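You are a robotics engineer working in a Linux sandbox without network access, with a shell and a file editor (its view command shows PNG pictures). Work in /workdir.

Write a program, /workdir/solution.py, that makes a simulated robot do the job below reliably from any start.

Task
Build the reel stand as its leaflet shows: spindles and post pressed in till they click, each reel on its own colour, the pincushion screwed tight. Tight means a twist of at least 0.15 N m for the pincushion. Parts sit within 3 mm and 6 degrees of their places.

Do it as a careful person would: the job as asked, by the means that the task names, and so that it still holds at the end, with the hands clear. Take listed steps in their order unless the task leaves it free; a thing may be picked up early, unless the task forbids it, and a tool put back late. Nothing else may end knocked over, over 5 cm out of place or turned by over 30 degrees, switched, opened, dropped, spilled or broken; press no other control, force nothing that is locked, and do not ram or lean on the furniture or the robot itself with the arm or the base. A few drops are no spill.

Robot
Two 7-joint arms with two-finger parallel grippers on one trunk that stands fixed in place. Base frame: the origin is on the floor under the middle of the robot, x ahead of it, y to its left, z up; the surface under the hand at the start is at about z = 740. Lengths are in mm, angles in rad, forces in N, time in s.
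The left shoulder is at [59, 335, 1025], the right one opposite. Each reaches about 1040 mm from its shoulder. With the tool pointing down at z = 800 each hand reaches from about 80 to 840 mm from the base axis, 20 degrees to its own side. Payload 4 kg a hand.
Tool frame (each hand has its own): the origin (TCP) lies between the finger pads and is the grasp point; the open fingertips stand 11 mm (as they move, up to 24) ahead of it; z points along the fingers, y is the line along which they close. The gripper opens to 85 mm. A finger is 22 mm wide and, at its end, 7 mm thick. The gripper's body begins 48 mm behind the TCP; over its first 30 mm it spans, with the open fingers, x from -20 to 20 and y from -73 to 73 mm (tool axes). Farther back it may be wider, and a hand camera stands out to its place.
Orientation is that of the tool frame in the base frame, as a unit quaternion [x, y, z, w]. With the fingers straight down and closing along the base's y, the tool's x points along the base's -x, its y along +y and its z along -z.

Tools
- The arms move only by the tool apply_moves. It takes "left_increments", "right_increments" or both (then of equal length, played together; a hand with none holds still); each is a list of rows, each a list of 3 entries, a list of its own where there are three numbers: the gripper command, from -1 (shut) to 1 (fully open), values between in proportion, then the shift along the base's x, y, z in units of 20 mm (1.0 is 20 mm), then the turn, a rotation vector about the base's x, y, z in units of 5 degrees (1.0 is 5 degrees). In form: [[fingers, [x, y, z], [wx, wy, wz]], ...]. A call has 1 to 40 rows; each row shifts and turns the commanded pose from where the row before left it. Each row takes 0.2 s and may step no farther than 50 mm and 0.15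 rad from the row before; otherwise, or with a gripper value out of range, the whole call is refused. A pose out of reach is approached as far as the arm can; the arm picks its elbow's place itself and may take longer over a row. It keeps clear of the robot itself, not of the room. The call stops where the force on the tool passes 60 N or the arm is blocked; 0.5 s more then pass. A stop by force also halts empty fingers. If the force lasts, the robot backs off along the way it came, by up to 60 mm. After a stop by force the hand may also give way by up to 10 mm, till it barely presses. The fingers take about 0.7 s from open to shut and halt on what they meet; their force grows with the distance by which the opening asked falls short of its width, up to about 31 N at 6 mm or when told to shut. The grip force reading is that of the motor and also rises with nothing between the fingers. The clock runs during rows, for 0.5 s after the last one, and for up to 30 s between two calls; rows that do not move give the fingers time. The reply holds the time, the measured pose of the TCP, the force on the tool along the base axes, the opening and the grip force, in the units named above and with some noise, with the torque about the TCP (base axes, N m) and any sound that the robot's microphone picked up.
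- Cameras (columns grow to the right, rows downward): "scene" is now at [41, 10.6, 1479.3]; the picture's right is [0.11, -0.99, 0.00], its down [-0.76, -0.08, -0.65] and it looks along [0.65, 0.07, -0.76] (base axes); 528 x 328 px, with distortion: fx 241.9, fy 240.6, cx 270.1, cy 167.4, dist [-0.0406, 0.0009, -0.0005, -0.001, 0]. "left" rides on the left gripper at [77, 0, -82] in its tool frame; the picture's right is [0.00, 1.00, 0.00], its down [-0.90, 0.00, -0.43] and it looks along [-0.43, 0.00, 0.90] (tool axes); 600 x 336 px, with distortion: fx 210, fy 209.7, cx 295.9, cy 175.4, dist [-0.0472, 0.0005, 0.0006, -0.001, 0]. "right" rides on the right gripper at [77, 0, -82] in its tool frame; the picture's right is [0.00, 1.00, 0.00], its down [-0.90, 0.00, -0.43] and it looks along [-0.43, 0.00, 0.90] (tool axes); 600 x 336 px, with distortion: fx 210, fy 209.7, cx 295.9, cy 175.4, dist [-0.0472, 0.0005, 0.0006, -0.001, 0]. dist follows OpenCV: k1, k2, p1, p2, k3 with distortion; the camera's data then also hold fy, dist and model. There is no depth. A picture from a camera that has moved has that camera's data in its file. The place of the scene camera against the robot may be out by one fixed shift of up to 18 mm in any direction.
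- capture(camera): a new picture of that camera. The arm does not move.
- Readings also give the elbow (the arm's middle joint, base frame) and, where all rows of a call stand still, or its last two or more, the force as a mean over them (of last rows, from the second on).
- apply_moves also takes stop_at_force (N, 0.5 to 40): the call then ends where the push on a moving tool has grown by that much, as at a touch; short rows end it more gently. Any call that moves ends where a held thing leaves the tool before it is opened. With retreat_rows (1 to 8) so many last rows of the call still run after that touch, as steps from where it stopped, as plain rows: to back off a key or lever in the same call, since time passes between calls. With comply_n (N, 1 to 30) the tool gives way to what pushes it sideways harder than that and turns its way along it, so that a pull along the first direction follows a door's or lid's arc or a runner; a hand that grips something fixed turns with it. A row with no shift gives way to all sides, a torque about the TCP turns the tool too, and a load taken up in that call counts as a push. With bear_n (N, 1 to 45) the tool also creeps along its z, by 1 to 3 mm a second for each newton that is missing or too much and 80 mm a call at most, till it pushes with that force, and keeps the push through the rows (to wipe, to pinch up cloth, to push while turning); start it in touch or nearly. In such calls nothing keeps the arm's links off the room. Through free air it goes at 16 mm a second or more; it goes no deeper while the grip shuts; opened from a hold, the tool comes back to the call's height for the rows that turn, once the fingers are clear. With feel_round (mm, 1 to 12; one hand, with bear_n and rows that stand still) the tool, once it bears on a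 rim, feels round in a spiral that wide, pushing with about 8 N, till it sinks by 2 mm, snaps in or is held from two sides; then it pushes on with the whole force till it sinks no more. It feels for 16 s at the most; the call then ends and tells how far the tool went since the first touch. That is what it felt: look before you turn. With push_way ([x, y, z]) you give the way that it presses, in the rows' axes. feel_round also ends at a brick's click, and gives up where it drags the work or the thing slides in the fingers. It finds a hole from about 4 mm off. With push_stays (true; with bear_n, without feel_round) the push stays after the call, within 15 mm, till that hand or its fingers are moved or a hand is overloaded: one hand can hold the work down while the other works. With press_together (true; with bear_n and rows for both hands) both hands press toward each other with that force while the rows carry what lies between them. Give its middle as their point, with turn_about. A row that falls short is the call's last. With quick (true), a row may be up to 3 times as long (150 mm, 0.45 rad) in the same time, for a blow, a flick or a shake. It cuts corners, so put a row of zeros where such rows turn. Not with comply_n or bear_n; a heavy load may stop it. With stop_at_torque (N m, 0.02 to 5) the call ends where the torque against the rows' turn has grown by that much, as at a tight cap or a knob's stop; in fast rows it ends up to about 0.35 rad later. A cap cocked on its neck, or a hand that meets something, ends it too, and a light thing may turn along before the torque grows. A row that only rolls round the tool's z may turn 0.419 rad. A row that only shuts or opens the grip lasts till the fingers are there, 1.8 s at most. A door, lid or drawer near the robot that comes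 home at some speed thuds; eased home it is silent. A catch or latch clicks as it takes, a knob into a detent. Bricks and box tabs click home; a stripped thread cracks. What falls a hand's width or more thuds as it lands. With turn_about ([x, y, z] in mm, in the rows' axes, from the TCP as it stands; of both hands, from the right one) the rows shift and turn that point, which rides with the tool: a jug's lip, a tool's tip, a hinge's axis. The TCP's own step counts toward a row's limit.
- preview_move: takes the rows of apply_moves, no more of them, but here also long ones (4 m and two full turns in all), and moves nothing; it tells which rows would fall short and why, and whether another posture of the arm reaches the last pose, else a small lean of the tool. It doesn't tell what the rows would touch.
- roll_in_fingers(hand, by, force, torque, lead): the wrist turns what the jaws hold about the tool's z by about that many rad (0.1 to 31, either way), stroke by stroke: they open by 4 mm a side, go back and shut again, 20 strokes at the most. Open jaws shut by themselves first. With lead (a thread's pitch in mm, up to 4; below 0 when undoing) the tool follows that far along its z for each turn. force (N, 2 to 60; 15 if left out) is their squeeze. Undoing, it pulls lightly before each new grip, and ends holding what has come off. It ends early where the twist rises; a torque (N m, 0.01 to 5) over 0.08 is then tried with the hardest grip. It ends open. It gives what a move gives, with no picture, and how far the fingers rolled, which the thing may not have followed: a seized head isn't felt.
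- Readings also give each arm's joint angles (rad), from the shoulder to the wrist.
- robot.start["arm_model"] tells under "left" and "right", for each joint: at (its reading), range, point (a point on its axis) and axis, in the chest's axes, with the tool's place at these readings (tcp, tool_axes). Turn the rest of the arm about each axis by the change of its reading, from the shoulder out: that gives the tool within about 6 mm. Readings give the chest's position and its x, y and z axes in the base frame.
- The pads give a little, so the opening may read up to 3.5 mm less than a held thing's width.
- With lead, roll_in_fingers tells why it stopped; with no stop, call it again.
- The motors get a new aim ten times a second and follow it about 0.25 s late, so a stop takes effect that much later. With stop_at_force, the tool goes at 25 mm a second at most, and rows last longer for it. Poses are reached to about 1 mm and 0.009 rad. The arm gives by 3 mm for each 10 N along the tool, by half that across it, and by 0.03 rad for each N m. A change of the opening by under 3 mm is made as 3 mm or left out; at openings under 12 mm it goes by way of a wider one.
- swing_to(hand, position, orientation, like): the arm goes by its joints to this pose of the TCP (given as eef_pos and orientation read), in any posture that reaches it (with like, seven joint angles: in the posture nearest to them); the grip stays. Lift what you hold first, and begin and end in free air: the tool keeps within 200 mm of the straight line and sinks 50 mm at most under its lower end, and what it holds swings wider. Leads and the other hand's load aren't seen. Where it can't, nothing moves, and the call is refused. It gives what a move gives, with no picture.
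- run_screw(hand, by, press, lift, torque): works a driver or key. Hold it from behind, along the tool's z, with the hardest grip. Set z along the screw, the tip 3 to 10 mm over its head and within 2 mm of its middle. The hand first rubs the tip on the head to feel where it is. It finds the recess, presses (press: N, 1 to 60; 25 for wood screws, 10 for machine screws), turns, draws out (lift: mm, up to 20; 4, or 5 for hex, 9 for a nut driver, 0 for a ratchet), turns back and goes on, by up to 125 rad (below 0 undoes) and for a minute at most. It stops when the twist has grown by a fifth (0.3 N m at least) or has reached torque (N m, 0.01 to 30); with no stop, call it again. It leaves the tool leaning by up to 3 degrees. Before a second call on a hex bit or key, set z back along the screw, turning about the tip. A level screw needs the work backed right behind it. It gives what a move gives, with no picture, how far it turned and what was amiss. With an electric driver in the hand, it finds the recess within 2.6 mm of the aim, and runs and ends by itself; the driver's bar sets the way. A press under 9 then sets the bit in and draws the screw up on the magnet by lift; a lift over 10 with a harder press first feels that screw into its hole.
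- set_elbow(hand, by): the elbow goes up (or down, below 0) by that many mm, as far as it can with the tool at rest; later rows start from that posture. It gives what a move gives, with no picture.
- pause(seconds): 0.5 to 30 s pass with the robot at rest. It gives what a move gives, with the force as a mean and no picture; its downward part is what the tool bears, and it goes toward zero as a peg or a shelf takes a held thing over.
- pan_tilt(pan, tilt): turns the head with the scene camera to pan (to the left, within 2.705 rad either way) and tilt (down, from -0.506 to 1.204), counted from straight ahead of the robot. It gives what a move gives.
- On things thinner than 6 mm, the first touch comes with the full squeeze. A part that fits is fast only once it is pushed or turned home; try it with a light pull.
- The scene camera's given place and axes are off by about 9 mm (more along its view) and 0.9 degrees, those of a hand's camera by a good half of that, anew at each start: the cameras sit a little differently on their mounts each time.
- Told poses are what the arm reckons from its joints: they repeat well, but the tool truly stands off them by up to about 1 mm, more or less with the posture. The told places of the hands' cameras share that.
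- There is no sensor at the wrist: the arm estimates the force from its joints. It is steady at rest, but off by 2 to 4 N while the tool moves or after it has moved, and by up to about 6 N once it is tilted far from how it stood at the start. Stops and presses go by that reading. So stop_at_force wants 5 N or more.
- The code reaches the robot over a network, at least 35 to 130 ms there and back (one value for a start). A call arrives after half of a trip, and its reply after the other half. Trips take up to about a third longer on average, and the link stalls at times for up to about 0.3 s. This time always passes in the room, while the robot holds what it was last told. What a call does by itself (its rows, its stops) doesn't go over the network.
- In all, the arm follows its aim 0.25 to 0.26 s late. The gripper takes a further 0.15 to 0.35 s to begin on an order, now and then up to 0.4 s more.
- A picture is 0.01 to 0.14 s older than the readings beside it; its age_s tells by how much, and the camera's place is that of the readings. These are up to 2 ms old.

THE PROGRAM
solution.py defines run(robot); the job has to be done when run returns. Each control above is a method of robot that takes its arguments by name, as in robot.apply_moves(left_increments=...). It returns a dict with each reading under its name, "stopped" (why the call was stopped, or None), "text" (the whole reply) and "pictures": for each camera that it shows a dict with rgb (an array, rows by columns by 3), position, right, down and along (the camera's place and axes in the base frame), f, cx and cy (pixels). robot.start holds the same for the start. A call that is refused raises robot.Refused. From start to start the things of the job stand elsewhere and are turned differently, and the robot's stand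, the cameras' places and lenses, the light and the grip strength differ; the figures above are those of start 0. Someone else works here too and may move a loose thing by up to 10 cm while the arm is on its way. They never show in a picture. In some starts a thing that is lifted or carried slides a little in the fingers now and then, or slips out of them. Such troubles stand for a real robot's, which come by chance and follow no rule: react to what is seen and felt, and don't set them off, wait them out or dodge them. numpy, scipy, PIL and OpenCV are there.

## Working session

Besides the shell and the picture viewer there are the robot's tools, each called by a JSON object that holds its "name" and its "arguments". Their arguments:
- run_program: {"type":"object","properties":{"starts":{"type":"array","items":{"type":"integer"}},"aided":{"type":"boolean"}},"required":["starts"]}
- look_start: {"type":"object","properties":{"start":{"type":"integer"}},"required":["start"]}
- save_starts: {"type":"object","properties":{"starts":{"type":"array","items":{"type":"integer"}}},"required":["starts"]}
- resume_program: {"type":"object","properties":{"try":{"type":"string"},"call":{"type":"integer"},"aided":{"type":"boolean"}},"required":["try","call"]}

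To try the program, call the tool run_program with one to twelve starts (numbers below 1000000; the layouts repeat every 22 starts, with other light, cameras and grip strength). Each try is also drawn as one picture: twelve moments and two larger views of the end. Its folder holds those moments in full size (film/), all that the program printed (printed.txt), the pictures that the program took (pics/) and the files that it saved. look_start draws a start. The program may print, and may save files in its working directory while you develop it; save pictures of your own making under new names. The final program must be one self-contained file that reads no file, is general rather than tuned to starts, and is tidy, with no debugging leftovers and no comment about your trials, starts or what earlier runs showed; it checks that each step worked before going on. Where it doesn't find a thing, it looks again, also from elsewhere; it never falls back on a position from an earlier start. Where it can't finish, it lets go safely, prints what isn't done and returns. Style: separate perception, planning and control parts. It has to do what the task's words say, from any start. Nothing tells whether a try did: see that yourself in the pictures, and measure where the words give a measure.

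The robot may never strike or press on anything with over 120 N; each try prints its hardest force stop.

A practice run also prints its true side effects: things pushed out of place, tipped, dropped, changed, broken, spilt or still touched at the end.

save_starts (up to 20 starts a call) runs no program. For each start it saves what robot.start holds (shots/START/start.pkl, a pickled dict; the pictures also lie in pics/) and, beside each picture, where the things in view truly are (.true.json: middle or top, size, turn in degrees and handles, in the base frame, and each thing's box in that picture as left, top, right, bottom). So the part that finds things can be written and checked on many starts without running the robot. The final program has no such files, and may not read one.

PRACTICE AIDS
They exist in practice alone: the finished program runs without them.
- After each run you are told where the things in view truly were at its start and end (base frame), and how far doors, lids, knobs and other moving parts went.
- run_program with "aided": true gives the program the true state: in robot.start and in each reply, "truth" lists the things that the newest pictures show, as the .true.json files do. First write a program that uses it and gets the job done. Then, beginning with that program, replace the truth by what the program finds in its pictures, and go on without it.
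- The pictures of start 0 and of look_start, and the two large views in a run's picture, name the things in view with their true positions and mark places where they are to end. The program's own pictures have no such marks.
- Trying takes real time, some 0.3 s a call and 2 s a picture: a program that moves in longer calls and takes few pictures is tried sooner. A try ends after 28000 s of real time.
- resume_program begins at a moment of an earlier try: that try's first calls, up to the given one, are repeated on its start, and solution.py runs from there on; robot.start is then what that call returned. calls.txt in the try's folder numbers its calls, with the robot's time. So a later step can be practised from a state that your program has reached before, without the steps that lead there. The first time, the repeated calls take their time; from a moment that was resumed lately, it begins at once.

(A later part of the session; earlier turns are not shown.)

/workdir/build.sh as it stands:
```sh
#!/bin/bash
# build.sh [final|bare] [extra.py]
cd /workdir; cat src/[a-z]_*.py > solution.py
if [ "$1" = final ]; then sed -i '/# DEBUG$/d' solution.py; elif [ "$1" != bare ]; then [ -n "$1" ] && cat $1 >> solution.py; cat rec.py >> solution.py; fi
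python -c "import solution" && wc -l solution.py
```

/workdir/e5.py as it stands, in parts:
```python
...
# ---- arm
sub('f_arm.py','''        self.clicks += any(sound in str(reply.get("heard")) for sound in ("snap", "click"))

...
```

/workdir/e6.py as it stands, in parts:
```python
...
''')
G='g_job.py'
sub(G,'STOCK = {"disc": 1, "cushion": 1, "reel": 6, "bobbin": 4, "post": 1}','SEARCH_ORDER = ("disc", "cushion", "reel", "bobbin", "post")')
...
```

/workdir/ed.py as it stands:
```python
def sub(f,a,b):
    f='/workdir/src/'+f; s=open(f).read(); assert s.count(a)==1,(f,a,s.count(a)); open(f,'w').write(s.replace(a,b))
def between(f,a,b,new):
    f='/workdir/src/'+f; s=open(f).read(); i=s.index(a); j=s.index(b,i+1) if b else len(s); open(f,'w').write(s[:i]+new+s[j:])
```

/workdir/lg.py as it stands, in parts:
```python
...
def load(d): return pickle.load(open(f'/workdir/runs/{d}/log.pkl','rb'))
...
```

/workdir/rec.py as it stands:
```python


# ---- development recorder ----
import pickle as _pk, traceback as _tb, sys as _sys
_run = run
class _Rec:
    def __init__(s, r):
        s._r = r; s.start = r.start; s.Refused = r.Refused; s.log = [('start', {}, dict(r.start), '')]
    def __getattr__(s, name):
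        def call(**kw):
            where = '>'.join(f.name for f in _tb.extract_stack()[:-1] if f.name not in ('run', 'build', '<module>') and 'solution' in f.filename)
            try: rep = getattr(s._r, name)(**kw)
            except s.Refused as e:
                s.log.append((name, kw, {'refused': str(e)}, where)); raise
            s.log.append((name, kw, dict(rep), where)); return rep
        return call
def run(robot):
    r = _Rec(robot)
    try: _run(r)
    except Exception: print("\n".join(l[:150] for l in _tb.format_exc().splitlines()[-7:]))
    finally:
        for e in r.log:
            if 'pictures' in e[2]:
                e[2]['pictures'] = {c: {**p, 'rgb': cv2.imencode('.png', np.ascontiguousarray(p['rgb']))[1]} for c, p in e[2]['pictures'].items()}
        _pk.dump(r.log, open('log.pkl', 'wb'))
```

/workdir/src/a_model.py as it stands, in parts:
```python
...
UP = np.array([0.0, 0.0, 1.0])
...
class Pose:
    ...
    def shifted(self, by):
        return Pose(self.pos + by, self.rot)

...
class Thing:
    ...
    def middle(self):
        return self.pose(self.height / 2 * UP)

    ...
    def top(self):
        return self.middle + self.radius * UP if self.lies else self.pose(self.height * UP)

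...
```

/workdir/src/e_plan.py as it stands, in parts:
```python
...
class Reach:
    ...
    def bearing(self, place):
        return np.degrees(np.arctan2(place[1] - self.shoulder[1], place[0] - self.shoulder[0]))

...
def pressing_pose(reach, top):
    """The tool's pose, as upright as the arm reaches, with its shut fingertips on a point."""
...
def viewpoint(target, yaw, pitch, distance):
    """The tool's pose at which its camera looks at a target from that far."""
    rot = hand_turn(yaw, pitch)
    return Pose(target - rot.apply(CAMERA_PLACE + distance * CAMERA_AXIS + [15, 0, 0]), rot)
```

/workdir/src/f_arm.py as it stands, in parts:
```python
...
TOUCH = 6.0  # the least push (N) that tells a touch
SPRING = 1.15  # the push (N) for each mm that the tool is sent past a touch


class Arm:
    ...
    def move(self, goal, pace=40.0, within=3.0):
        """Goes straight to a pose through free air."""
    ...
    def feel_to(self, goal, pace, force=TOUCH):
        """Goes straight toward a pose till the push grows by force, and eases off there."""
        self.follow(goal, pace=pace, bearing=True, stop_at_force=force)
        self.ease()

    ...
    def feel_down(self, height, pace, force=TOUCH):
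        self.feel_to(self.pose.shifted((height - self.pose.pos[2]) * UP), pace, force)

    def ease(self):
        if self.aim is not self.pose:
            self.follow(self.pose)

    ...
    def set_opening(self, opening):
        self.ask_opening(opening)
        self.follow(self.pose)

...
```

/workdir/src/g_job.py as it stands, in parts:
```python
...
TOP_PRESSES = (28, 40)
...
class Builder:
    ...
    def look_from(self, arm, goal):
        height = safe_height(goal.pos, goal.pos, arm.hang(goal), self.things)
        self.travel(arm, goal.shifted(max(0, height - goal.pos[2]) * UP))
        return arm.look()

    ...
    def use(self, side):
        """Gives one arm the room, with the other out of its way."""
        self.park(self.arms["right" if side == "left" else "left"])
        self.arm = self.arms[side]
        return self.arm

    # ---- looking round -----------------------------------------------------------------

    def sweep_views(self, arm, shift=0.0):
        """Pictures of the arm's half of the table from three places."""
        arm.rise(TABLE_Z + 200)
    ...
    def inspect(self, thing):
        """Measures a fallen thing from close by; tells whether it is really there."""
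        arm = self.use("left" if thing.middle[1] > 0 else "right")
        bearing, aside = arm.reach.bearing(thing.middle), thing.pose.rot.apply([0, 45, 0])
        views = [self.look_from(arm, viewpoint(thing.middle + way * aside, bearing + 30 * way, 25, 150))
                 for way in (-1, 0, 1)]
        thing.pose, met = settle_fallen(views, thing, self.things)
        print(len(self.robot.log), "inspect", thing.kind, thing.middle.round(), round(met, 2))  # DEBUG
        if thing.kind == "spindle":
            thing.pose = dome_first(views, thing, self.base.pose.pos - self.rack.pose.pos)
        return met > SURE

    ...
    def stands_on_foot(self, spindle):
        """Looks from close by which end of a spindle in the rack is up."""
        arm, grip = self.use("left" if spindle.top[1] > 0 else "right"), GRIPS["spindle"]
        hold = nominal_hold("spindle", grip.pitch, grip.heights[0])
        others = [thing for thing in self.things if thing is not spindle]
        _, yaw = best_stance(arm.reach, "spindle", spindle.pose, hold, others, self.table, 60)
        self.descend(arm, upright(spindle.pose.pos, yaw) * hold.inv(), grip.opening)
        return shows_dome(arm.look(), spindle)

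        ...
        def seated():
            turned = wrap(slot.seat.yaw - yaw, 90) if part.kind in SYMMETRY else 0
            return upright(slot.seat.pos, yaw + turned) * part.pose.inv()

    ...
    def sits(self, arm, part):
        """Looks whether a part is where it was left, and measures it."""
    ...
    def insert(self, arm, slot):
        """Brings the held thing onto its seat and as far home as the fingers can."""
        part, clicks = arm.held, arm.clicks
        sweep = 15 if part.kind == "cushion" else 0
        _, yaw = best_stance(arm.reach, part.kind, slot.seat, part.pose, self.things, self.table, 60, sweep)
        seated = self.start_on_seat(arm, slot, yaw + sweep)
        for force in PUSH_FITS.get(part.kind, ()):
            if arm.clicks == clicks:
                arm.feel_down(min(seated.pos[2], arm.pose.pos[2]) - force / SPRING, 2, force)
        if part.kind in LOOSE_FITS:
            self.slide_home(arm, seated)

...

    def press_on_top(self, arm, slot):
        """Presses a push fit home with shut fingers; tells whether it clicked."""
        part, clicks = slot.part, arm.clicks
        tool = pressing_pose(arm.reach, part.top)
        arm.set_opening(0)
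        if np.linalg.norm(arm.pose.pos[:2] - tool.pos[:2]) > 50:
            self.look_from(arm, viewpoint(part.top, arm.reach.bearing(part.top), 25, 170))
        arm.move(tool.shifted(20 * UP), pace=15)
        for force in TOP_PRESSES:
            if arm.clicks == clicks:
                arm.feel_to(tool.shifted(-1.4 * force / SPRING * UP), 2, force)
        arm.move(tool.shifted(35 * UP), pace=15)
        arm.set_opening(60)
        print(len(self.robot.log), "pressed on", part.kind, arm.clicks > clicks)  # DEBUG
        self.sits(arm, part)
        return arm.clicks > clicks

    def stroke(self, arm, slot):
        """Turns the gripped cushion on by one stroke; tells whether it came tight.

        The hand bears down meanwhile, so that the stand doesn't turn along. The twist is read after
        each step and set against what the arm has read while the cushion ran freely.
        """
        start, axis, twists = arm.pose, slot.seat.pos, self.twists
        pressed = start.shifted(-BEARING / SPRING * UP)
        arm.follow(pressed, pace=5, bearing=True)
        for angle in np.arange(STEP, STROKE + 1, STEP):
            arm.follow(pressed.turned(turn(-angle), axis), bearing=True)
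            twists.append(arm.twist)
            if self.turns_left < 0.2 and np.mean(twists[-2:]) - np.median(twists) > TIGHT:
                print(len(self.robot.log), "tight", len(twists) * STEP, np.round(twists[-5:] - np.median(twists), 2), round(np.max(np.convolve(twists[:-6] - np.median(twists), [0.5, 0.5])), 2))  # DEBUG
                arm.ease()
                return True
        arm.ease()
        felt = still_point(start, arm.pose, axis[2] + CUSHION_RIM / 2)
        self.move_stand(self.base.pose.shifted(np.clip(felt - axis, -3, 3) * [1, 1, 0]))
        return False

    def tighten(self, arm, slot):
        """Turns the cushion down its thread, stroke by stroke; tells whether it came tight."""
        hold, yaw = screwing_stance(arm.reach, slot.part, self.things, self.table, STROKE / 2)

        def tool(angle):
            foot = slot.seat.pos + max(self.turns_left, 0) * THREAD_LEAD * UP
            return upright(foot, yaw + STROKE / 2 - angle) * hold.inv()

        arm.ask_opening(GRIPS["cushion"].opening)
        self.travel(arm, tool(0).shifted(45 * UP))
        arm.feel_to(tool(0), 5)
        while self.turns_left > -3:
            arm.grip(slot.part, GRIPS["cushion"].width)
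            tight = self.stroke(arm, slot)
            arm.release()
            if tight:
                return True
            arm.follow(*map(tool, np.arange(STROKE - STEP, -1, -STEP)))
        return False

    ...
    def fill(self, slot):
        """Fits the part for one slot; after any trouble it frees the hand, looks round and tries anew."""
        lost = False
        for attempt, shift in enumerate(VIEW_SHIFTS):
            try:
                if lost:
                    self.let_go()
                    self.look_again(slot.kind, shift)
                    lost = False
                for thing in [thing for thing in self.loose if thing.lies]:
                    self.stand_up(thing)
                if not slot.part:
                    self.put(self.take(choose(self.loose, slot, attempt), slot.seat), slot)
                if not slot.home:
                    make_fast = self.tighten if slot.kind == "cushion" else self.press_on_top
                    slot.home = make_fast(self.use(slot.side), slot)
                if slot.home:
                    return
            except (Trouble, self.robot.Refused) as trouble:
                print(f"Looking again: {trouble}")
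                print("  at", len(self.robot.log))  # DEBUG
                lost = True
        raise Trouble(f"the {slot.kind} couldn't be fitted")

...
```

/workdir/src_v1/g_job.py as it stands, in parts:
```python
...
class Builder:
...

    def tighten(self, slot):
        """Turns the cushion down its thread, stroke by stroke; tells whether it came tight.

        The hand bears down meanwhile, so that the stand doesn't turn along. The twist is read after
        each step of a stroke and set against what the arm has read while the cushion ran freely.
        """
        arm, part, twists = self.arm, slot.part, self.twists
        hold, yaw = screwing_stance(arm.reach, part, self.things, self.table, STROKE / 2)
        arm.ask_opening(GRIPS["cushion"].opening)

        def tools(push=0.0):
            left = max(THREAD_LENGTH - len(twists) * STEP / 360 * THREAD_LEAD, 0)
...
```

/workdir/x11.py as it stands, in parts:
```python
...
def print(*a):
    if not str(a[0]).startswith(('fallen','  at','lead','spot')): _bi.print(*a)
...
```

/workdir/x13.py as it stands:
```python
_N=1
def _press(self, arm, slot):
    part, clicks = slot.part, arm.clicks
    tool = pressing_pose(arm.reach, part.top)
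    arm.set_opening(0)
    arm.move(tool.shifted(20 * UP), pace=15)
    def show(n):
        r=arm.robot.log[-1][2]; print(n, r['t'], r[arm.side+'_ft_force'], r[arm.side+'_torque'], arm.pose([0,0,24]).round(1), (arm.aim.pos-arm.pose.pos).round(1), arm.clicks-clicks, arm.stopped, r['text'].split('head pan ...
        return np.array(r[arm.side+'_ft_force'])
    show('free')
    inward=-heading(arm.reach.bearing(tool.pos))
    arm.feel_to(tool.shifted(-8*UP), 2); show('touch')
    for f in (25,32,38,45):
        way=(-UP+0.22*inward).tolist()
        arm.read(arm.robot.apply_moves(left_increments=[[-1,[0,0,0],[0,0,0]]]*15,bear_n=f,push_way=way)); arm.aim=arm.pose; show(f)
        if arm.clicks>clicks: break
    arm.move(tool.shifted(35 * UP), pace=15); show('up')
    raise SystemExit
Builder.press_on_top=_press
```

```bash
cd /workdir && python lg.py 053_start26 1 9 | cut -c1-150; for r in 039_start38 039_start41 044_start3310 045_start3320 049_start23; do python lg.py $r 1 600 'press_on_top>(move|feel_to)' | head -3| cut -c1-120; done; python - <<'EOF'
import lg,numpy as np
L=lg.load('053_start26')
for i in (5,6): print(np.sum([r[1] for r in L[i][1]['left_increments']],0)*20, np.array(L[i][2]['left_eef_pos'])-L[i-1][2]['left_eef_pos'])
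EOF
sed -i 's/way=(-UP+0.22\*inward)/way=(-UP)/' x13.py; python resume.py 049_start26 120 x13.py
```

```text
1 t235 l 1  p797.0,-135.2,884.7 y-32 F-1.5,-1.9,0.3 w0.0   _press>set_opening
2 t237 l 2  p788.0,-131.5,866.5 y-32 F0.5,-1.2,1.0 w0.0   _press>move
3 t240 l 15 [6.0] p787.8,-132.2,845.1 y-33 F-0.1,-2.2,2.0 w0.0 STOP  _press>feel_to
4 t244 l 15 [25] p786.5,-132.2,842.4 y-33 F-5.0,0.7,25.9 w0.0  snap _press
5 t245 l 3  p782.7,-126.2,847.2 y-32 F0.9,-1.0,0.7 w0.0   _press>move
6 t247 l 3  p787.9,-131.5,880.2 y-33 F-0.1,-1.0,1.1 w0.0   _press>move
7 t251 l 16  p539.8,440.4,991.9 y0 F1.0,-2.6,0.3 w0.0   withdraw>park>travel>move
8 t252 l 1  p540.4,438.9,989.3 y-0 F0.9,-0.7,0.4 w0.0   withdraw>park>travel>move
279 t453 r 4  p709.9,-45.4,932.7 y24 F0.1,-1.1,-0.4 w0.0   press_on_top>move
280 t458 r 24 [28] p709.8,-45.2,914.6 y24 F-0.3,-0.9,1.2 w0.0 STOP snap press_on_top>feel_to
281 t459 r 3  p709.7,-45.1,946.2 y24 F0.3,0.9,-2.7 w0.0   press_on_top>move
286 t477 r 4  p727.9,-118.4,934.2 y18 F-0.5,0.8,0.2 w0.0   press_on_top>move
287 t482 r 25 [28] p728.0,-118.2,914.7 y18 F-0.1,-0.4,3.5 w0.0 STOP snap press_on_top>feel_to
288 t483 r 3  p727.2,-118.4,946.7 y18 F-0.6,-0.4,-1.2 w0.0   press_on_top>move
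273 t449 r 4  p639.3,-46.7,933.3 y27 F0.2,-0.5,1.0 w0.0   press_on_top>move
274 t454 r 24 [28] p640.5,-46.4,914.7 y26 F-1.0,-1.0,2.6 w0.0 STOP snap press_on_top>feel_to
275 t455 r 3  p637.8,-47.4,948.5 y26 F-0.5,-1.6,-0.7 w0.0   press_on_top>move
274 t425 r 4  p716.4,58.5,932.8 y31 F-1.0,1.1,1.0 w0.0   press_on_top>move
275 t431 r 24 [28] p716.7,58.5,915.2 y31 F-0.9,-0.1,3.0 w0.0 STOP snap press_on_top>feel_to
276 t432 r 3  p716.3,58.6,946.2 y31 F-0.7,0.7,0.6 w0.0   press_on_top>move
240 t440 l 2  p767.1,-38.6,867.4 y-27 F-1.2,0.6,1.0 w0.0   _build>press_on_top>move>_dropping
241 t446 l 24 [28] p771.7,-42.1,846.8 y-28 F-6.3,1.9,25.9 w0.0  snap _build>press_on_top>feel_to>_dropping
242 t447 l 1  p770.9,-41.5,848.6 y-28 F-6.0,3.0,4.5 w0.0   _build>press_on_top>feel_to>ease>_dropping
[ 1.5  1.1 38.1] [-3.8  6.   4.8]
[ 5.3 -4.9 33.3] [ 5.2 -5.3 33. ]
2176 solution.py
```

{"name": "resume_program", "arguments": {"try": "049_start26", "call": 120}}

```text
start 26: the program ran to its end; ended at 263 s after 10 calls; force stops 1, the hardest at 60 N; side effects: none; picture: runs/054_start26/film.png
truly, at the start (base frame, mm): reel stand base middle [728.0, -97.0, 758.0], turned -90.0 degrees; red cotton reel middle [558.0, 4.0, 763.0], turned -119.0 degrees; orange cotton reel middle [574.0, 67.0, 763.0], turned 3.0 degrees; yellow cotton reel middle [634.0, 68.0, 763.0], turned 64.0 degrees; green cotton reel middle [745.0, 118.0, 763.0], turned -32.0 degrees; blue cotton reel middle [775.0, 181.0, 763.0], turned 94.0 degrees; purple cotton reel middle [554.0, -71.0, 763.0], turned -54.0 degrees; bobbin disc middle [681.0, -303.0, 752.0], turned -173.0 degrees; bobbin middle [581.0, -274.0, 746.0], turned -113.0 degrees; bobbin middle [585.0, -449.0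, 746.0], turned -4.0 degrees; bobbin middle [535.0, -261.0, 746.0], turned -54.0 degrees; bobbin middle [815.0, -397.0, 746.0], turned 151.0 degrees; spindle middle [585.0, 264.0, 783.0], turned -81.0 degrees; spindle middle [624.0, 271.0, 783.0], turned -81.0 degrees; spindle middle [663.0, 277.0, 783.0], turned -81.0 degrees; spindle middle [703.0, 284.0, 783.0], turned -81.0 degrees
truly, at the end (base frame, mm): reel stand base middle [747.0, -110.0, 758.0], turned -89.0 degrees; red cotton reel middle [558.0, 4.0, 763.0], turned -119.0 degrees; orange cotton reel middle [574.0, 67.0, 763.0], turned 3.0 degrees; yellow cotton reel middle [634.0, 68.0, 763.0], turned 64.0 degrees; green cotton reel middle [745.0, 118.0, 763.0], turned -32.0 degrees; blue cotton reel middle [775.0, 181.0, 763.0], turned 94.0 degrees; purple cotton reel middle [554.0, -71.0, 763.0], turned -54.0 degrees; bobbin disc middle [681.0, -303.0, 752.0], turned -173.0 degrees; bobbin middle [581.0, -274.0, 746.0], turned -113.0 degrees; bobbin middle [585.0, -449.0, 746.0], turned -4.0 degrees; bobbin middle [535.0, -261.0, 746.0], turned -54.0 degrees; bobbin middle [815.0, -397.0, 746.0], turned 151.0 degrees; spindle middle [585.0, 265.0, 783.0], turned -13.0 degrees; spindle middle [815.0, -148.0, 787.0], turned -135.0 degrees; spindle middle [663.0, 278.0, 783.0], turned -81.0 degrees; spindle middle [703.0, 284.0, 783.0], turned -81.0 degrees
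free 236.0 [0.2, -1.4, 0.5] [0.27, 0.04, 0.27] [ 797.7 -138.3  844.5] [0. 0. 0.] 0 None 89] 
touch 239.2 [-0.9, -1.0, 1.6] [0.19, -0.03, 0.25] [ 797.6 -136.9  823.6] [0. 0. 0.] 0 stopped in row 13 (left hand): the force on the tool changed by as much as was asked; the commanded pose now lies on the row's line, as far along as the tool got 89]
stopped in row 13 (left hand): the force on the tool changed by as much as was asked; the commanded pose now lies on the row's line, as far along as the tool got 
25 242.8 [-6.4, 3.7, 24.9] [-0.19, -0.16, 0.11] [ 804.  -140.7  823.1] [0. 0. 0.] 0 None 89] 
32 246.9 [-3.6, 0.5, 4.4] [0.26, 0.11, 0.19] [ 803.9 -140.9  824.5] [0. 0. 0.] 0 stopped in row 15 (left hand): the arm was blocked; the commanded pose is now the measured one 89]
stops so far: 1
stopped in row 15 (left hand): the arm was blocked; the commanded pose is now the measured one 
38 250.4 [-0.7, -1.4, 1.1] [0.27, -0.06, 0.12] [ 801.9 -139.6  770.5] [0. 0. 0.] 0 stopped in row 15 (left hand): the force on the tool passed its limit at 60 N (the readings are from after the stop); the commanded pose is now the measured one 89]
stops so far: 2, the hardest at 60 N
stopped in row 15 (left hand): the force on the tool passed its limit at 60 N (the readings are from after the stop); the commanded pose is now the measured one 
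45 254.5 [-2.5, 0.1, 1.4] [0.21, 0.11, 0.24] [ 804.8 -142.4  768.2] [0. 0. 0.] 0 stopped in row 15 (left hand): the arm was blocked; the commanded pose is now the measured one 89]
stops so far: 3, the hardest at 60 N
stopped in row 15 (left hand): the arm was blocked; the commanded pose is now the measured one 
up 256.6 [-0.5, -0.5, -0.1] [0.17, -0.13, 0.07] [ 799.  -138.2  857.5] [0. 0. 0.] 0 None 89]
stops so far: 3, the hardest at 60 N
```

```bash
cd /workdir && cat > /tmp/e.py <<'EOF'
from ed import *
sub('f_arm.py','''SPRING = 1.15  # the push (N) for each mm that the tool is sent past a touch
''','''SPRING = 1.15  # the push (N) for each mm that the tool is sent past a touch
GIVE = 0.45  # how far the tool then strays sideways for each mm, by the sine of its lean
''')
sub('f_arm.py','''    def ease(self):
''','''    def press(self, force, slack):
        """Pushes straight down with up to that force, with slack mm of travel to spare.

        The wrist gives toward where the hand leans, so the tool is sent back against that.
        """
        way = -UP - GIVE * self.pose.rot.apply(UP) * [1, 1, 0]
        self.feel_to(self.pose.shifted((slack + force / SPRING) * way), 2, force)

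    def ease(self):
''')
sub('g_job.py','''                arm.feel_down(min(seated.pos[2], arm.pose.pos[2]) - force / SPRING, 2, force)
''','''                arm.press(force, max(arm.pose.pos[2] - seated.pos[2], 0))
''')
between('g_job.py','    def press_on_top(','    def stroke(','''    def press_on_top(self, slot):
        """Presses a push fit home with the shut fingers of the nearer arm; tells whether it clicked."""
        part = slot.part
        arm = self.use_nearer(part.top)
        clicks = arm.clicks
        if np.linalg.norm(arm.pose.pos[:2] - part.top[:2]) > 50:
            self.look_from(arm, viewpoint(part.top, arm.reach.bearing(part.top), 25, 170))
            self.sits(arm, part)
        tool = pressing_pose(arm.reach, part.top)
        arm.set_opening(0)
        arm.move(tool.shifted(20 * UP), pace=15, within=1.5)
        arm.feel_down(tool.pos[2] - 3, 2)
        for force in TOP_PRESSES:
            if arm.clicks == clicks:
                arm.press(force, 5)
        arm.move(tool.shifted(35 * UP), pace=15)
        arm.set_opening(60)
        print(len(self.robot.log), "pressed on", part.kind, arm.clicks > clicks)  # DEBUG
        self.sits(arm, part)
        return arm.clicks > clicks

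''')
sub('g_job.py','''    def tighten(self, arm, slot):
        """Turns the cushion down its thread, stroke by stroke; tells whether it came tight."""
''','''    def tighten(self, slot):
        """Turns the cushion down its thread, stroke by stroke; tells whether it came tight."""
        arm = self.use(slot.side)
''')
sub('g_job.py','''                    make_fast = self.tighten if slot.kind == "cushion" else self.press_on_top
                    slot.home = make_fast(self.use(slot.side), slot)
''','''                    slot.home = self.tighten(slot) if slot.kind == "cushion" else self.press_on_top(slot)
''')
sub('g_job.py','''        return self.arm

''','''        return self.arm

    def use_nearer(self, place):
        return self.use("left" if place[1] > 0 else "right")

''')
sub('g_job.py','''self.use("left" if thing.middle[1] > 0 else "right")''','''self.use_nearer(thing.middle)''')
sub('g_job.py','''self.use("left" if spindle.top[1] > 0 else "right")''','''self.use_nearer(spindle.top)''')
EOF
python /tmp/e.py; cat ed.py; echo "_N=1" > x14.py; python resume.py 049_start26 109 x14.py
```

```text
def sub(f,a,b):
    f='/workdir/src/'+f; s=open(f).read(); assert s.count(a)==1,(f,a,s.count(a)); open(f,'w').write(s.replace(a,b))
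def between(f,a,b,new):
    f='/workdir/src/'+f; s=open(f).read(); i=s.index(a); j=s.index(b,i+1) if b else len(s); open(f,'w').write(s[:i]+new+s[j:])
2192 solution.py
```

{"name": "resume_program", "arguments": {"try": "049_start26", "call": 109}}

```text
start 26: the program ran to its end; ended at 237 s after 14 calls; force stops 0; side effects: none; picture: runs/055_start26/film.png
truly, at the start (base frame, mm): reel stand base middle [728.0, -97.0, 758.0], turned -90.0 degrees; red cotton reel middle [558.0, 4.0, 763.0], turned -119.0 degrees; orange cotton reel middle [574.0, 67.0, 763.0], turned 3.0 degrees; yellow cotton reel middle [634.0, 68.0, 763.0], turned 64.0 degrees; green cotton reel middle [745.0, 118.0, 763.0], turned -32.0 degrees; blue cotton reel middle [775.0, 181.0, 763.0], turned 94.0 degrees; purple cotton reel middle [554.0, -71.0, 763.0], turned -54.0 degrees; bobbin disc middle [681.0, -303.0, 752.0], turned -173.0 degrees; bobbin middle [581.0, -274.0, 746.0], turned -113.0 degrees; bobbin middle [585.0, -449.0, 746.0], turned -4.0 degrees; bobbin middle [535.0, -261.0, 746.0], turned -54.0 degrees; bobbin middle [815.0, -397.0, 746.0], turned 151.0 degrees; spindle middle [585.0, 264.0, 783.0], turned -81.0 degrees; spindle middle [624.0, 271.0, 783.0], turned -81.0 degrees; spindle middle [663.0, 277.0, 783.0], turned -81.0 degrees; spindle middle [703.0, 284.0, 783.0], turned -81.0 degrees
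truly, at the end (base frame, mm): reel stand base middle [728.0, -97.0, 758.0], turned -90.0 degrees; red cotton reel middle [558.0, 4.0, 763.0], turned -119.0 degrees; orange cotton reel middle [574.0, 67.0, 763.0], turned 3.0 degrees; yellow cotton reel middle [634.0, 68.0, 763.0], turned 64.0 degrees; green cotton reel middle [745.0, 118.0, 763.0], turned -32.0 degrees; blue cotton reel middle [775.0, 181.0, 763.0], turned 94.0 degrees; purple cotton reel middle [554.0, -71.0, 763.0], turned -54.0 degrees; bobbin disc middle [681.0, -303.0, 752.0], turned -173.0 degrees; bobbin middle [581.0, -274.0, 746.0], turned -113.0 degrees; bobbin middle [585.0, -449.0, 746.0], turned -4.0 degrees; bobbin middle [535.0, -261.0, 746.0], turned -54.0 degrees; bobbin middle [815.0, -397.0, 746.0], turned 151.0 degrees; spindle middle [585.0, 265.0, 783.0], turned -13.0 degrees; spindle middle [795.0, -136.0, 786.0], turned -131.0 degrees; spindle middle [663.0, 278.0, 783.0], turned -81.0 degrees; spindle middle [703.0, 284.0, 783.0], turned -81.0 degrees
```

```bash
cd /workdir && python lg.py 055_start26 1 15 | cut -c1-150
```

```text
1 t217 l 1  p779.2,-124.6,851.9 y-33 F0.5,-0.8,0.5 w7.9   put>insert>start_on_seat>aim>travel>rise>move
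2 t219 l 1  p778.6,-124.8,849.9 y-33 F-0.8,-0.9,0.7 w7.9   put>insert>start_on_seat>aim>travel>move
3 t220 l 1  p778.3,-125.4,843.2 y-32 F0.1,-2.1,2.2 w7.9   put>insert>start_on_seat>aim>travel>move
4 capture left put>insert>start_on_seat>aim>look
5 t222 l 6 [6.0] p793.0,-133.4,823.5 y-32 F-1.1,-1.5,2.5 w7.9   put>insert>start_on_seat>approach>feel_to
6 t225 l 15 [6.0] p793.3,-133.6,801.1 y-32 F-0.5,-1.1,1.6 w7.9   put>insert>start_on_seat>feel_to
7 t227 l 9 [18] p792.9,-133.8,799.6 y-32 F-1.1,-0.7,13.2 w7.9  snap put>insert>press>feel_to
8 t228 l 1  p792.9,-133.8,799.5 y-32 F-0.7,-1.2,2.6 w7.9   put>insert>press>feel_to>ease
9 t229 l 1  p792.9,-133.8,799.5 y-32 F-0.5,-1.1,2.4 w26.5   put>release>set_opening
10 t231 l 6  p792.8,-133.0,883.6 y-32 F0.0,-1.5,1.4 w26.5   put>rise>move
11 capture left put>sits>look
12 t232 l 1  p793.5,-133.7,911.5 y-32 F0.7,-1.3,1.0 w26.5   withdraw>park>travel>rise>move
13 t236 l 16  p540.3,441.5,990.1 y0 F1.5,-1.7,-0.2 w26.5   withdraw>park>travel>move
14 t237 l 1  p539.8,439.8,989.5 y-0 F-0.2,-1.5,0.6 w26.5   withdraw>park>travel>move
```

```bash
cd /workdir && python resume.py 049_start26 120 x14.py
```

```text
2192 solution.py
```

{"name": "resume_program", "arguments": {"try": "049_start26", "call": 120}}

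```text
start 26: the program ran to its end; ended at 263 s after 16 calls; force stops 0; side effects: none; picture: runs/056_start26/film.png
truly, at the start (base frame, mm): reel stand base middle [728.0, -97.0, 758.0], turned -90.0 degrees; red cotton reel middle [558.0, 4.0, 763.0], turned -119.0 degrees; orange cotton reel middle [574.0, 67.0, 763.0], turned 3.0 degrees; yellow cotton reel middle [634.0, 68.0, 763.0], turned 64.0 degrees; green cotton reel middle [745.0, 118.0, 763.0], turned -32.0 degrees; blue cotton reel middle [775.0, 181.0, 763.0], turned 94.0 degrees; purple cotton reel middle [554.0, -71.0, 763.0], turned -54.0 degrees; bobbin disc middle [681.0, -303.0, 752.0], turned -173.0 degrees; bobbin middle [581.0, -274.0, 746.0], turned -113.0 degrees; bobbin middle [585.0, -449.0, 746.0], turned -4.0 degrees; bobbin middle [535.0, -261.0, 746.0], turned -54.0 degrees; bobbin middle [815.0, -397.0, 746.0], turned 151.0 degrees; spindle middle [585.0, 264.0, 783.0], turned -81.0 degrees; spindle middle [624.0, 271.0, 783.0], turned -81.0 degrees; spindle middle [663.0, 277.0, 783.0], turned -81.0 degrees; spindle middle [703.0, 284.0, 783.0], turned -81.0 degrees
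truly, at the end (base frame, mm): reel stand base middle [728.0, -97.0, 758.0], turned -90.0 degrees; red cotton reel middle [558.0, 4.0, 763.0], turned -119.0 degrees; orange cotton reel middle [574.0, 67.0, 763.0], turned 3.0 degrees; yellow cotton reel middle [634.0, 68.0, 763.0], turned 64.0 degrees; green cotton reel middle [745.0, 118.0, 763.0], turned -32.0 degrees; blue cotton reel middle [775.0, 181.0, 763.0], turned 94.0 degrees; purple cotton reel middle [554.0, -71.0, 763.0], turned -54.0 degrees; bobbin disc middle [681.0, -303.0, 752.0], turned -173.0 degrees; bobbin middle [581.0, -274.0, 746.0], turned -113.0 degrees; bobbin middle [585.0, -449.0, 746.0], turned -4.0 degrees; bobbin middle [535.0, -261.0, 746.0], turned -54.0 degrees; bobbin middle [815.0, -397.0, 746.0], turned 151.0 degrees; spindle middle [585.0, 265.0, 783.0], turned -13.0 degrees; spindle middle [796.0, -136.0, 786.0], turned -135.0 degrees; spindle middle [663.0, 278.0, 783.0], turned -81.0 degrees; spindle middle [703.0, 284.0, 783.0], turned -81.0 degrees
13 pressed on spindle True
```

```bash
cd /workdir && python lg.py 056_start26 1 45 | cut -c1-150
```

```text
1 t235 l 1  p796.8,-135.1,911.8 y-32 F0.9,-1.2,0.7 w0.0   press_on_top>use_nearer>use>park>travel>rise>move
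2 t239 l 16  p540.5,439.4,990.3 y0 F0.3,-1.2,0.8 w0.0   press_on_top>use_nearer>use>park>travel>move
3 t242 r 10  p749.0,-149.1,912.6 y15 F-0.4,0.1,2.1 w85.1   press_on_top>look_from>travel>move
4 t244 r 1  p749.9,-147.0,911.8 y15 F-0.3,-0.6,2.3 w85.1   press_on_top>look_from>travel>move
5 capture right press_on_top>look_from>look
6 capture right press_on_top>sits>look
7 t246 r 1  p749.9,-147.1,911.4 y15 F-0.2,-0.5,2.3 w0.0   press_on_top>set_opening
8 t247 r 5  p790.4,-137.3,865.3 y16 F1.2,-1.0,-0.7 w0.0   press_on_top>move
9 t250 r 12 [6.0] p790.9,-137.6,847.6 y16 F-0.2,0.1,3.0 w0.0 STOP  press_on_top>feel_down>feel_to
10 t254 r 15 [28] p790.8,-137.9,846.2 y16 F-3.2,-2.1,4.7 w0.0 STOP snap press_on_top>press>feel_to
11 t255 r 3  p789.4,-136.5,880.5 y15 F-1.2,-2.7,1.5 w0.0   press_on_top>move
12 t257 r 1  p789.3,-136.8,880.0 y15 F-0.5,-3.0,2.5 w59.9   press_on_top>set_opening
13 capture right press_on_top>sits>look
14 t258 r 2  p789.6,-137.0,911.7 y15 F0.3,-0.5,-0.9 w59.9   withdraw>park>travel>rise>move
15 t262 r 11  p540.2,-438.6,989.4 y-0 F1.0,-1.8,0.8 w59.9   withdraw>park>travel>move
16 t263 r 1  p539.9,-441.0,989.6 y-0 F0.9,-1.1,1.0 w59.9   withdraw>park>travel>move
```

```bash
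cd /workdir && ./build.sh && cp -r src src_v4
```

```text
2217 solution.py
```

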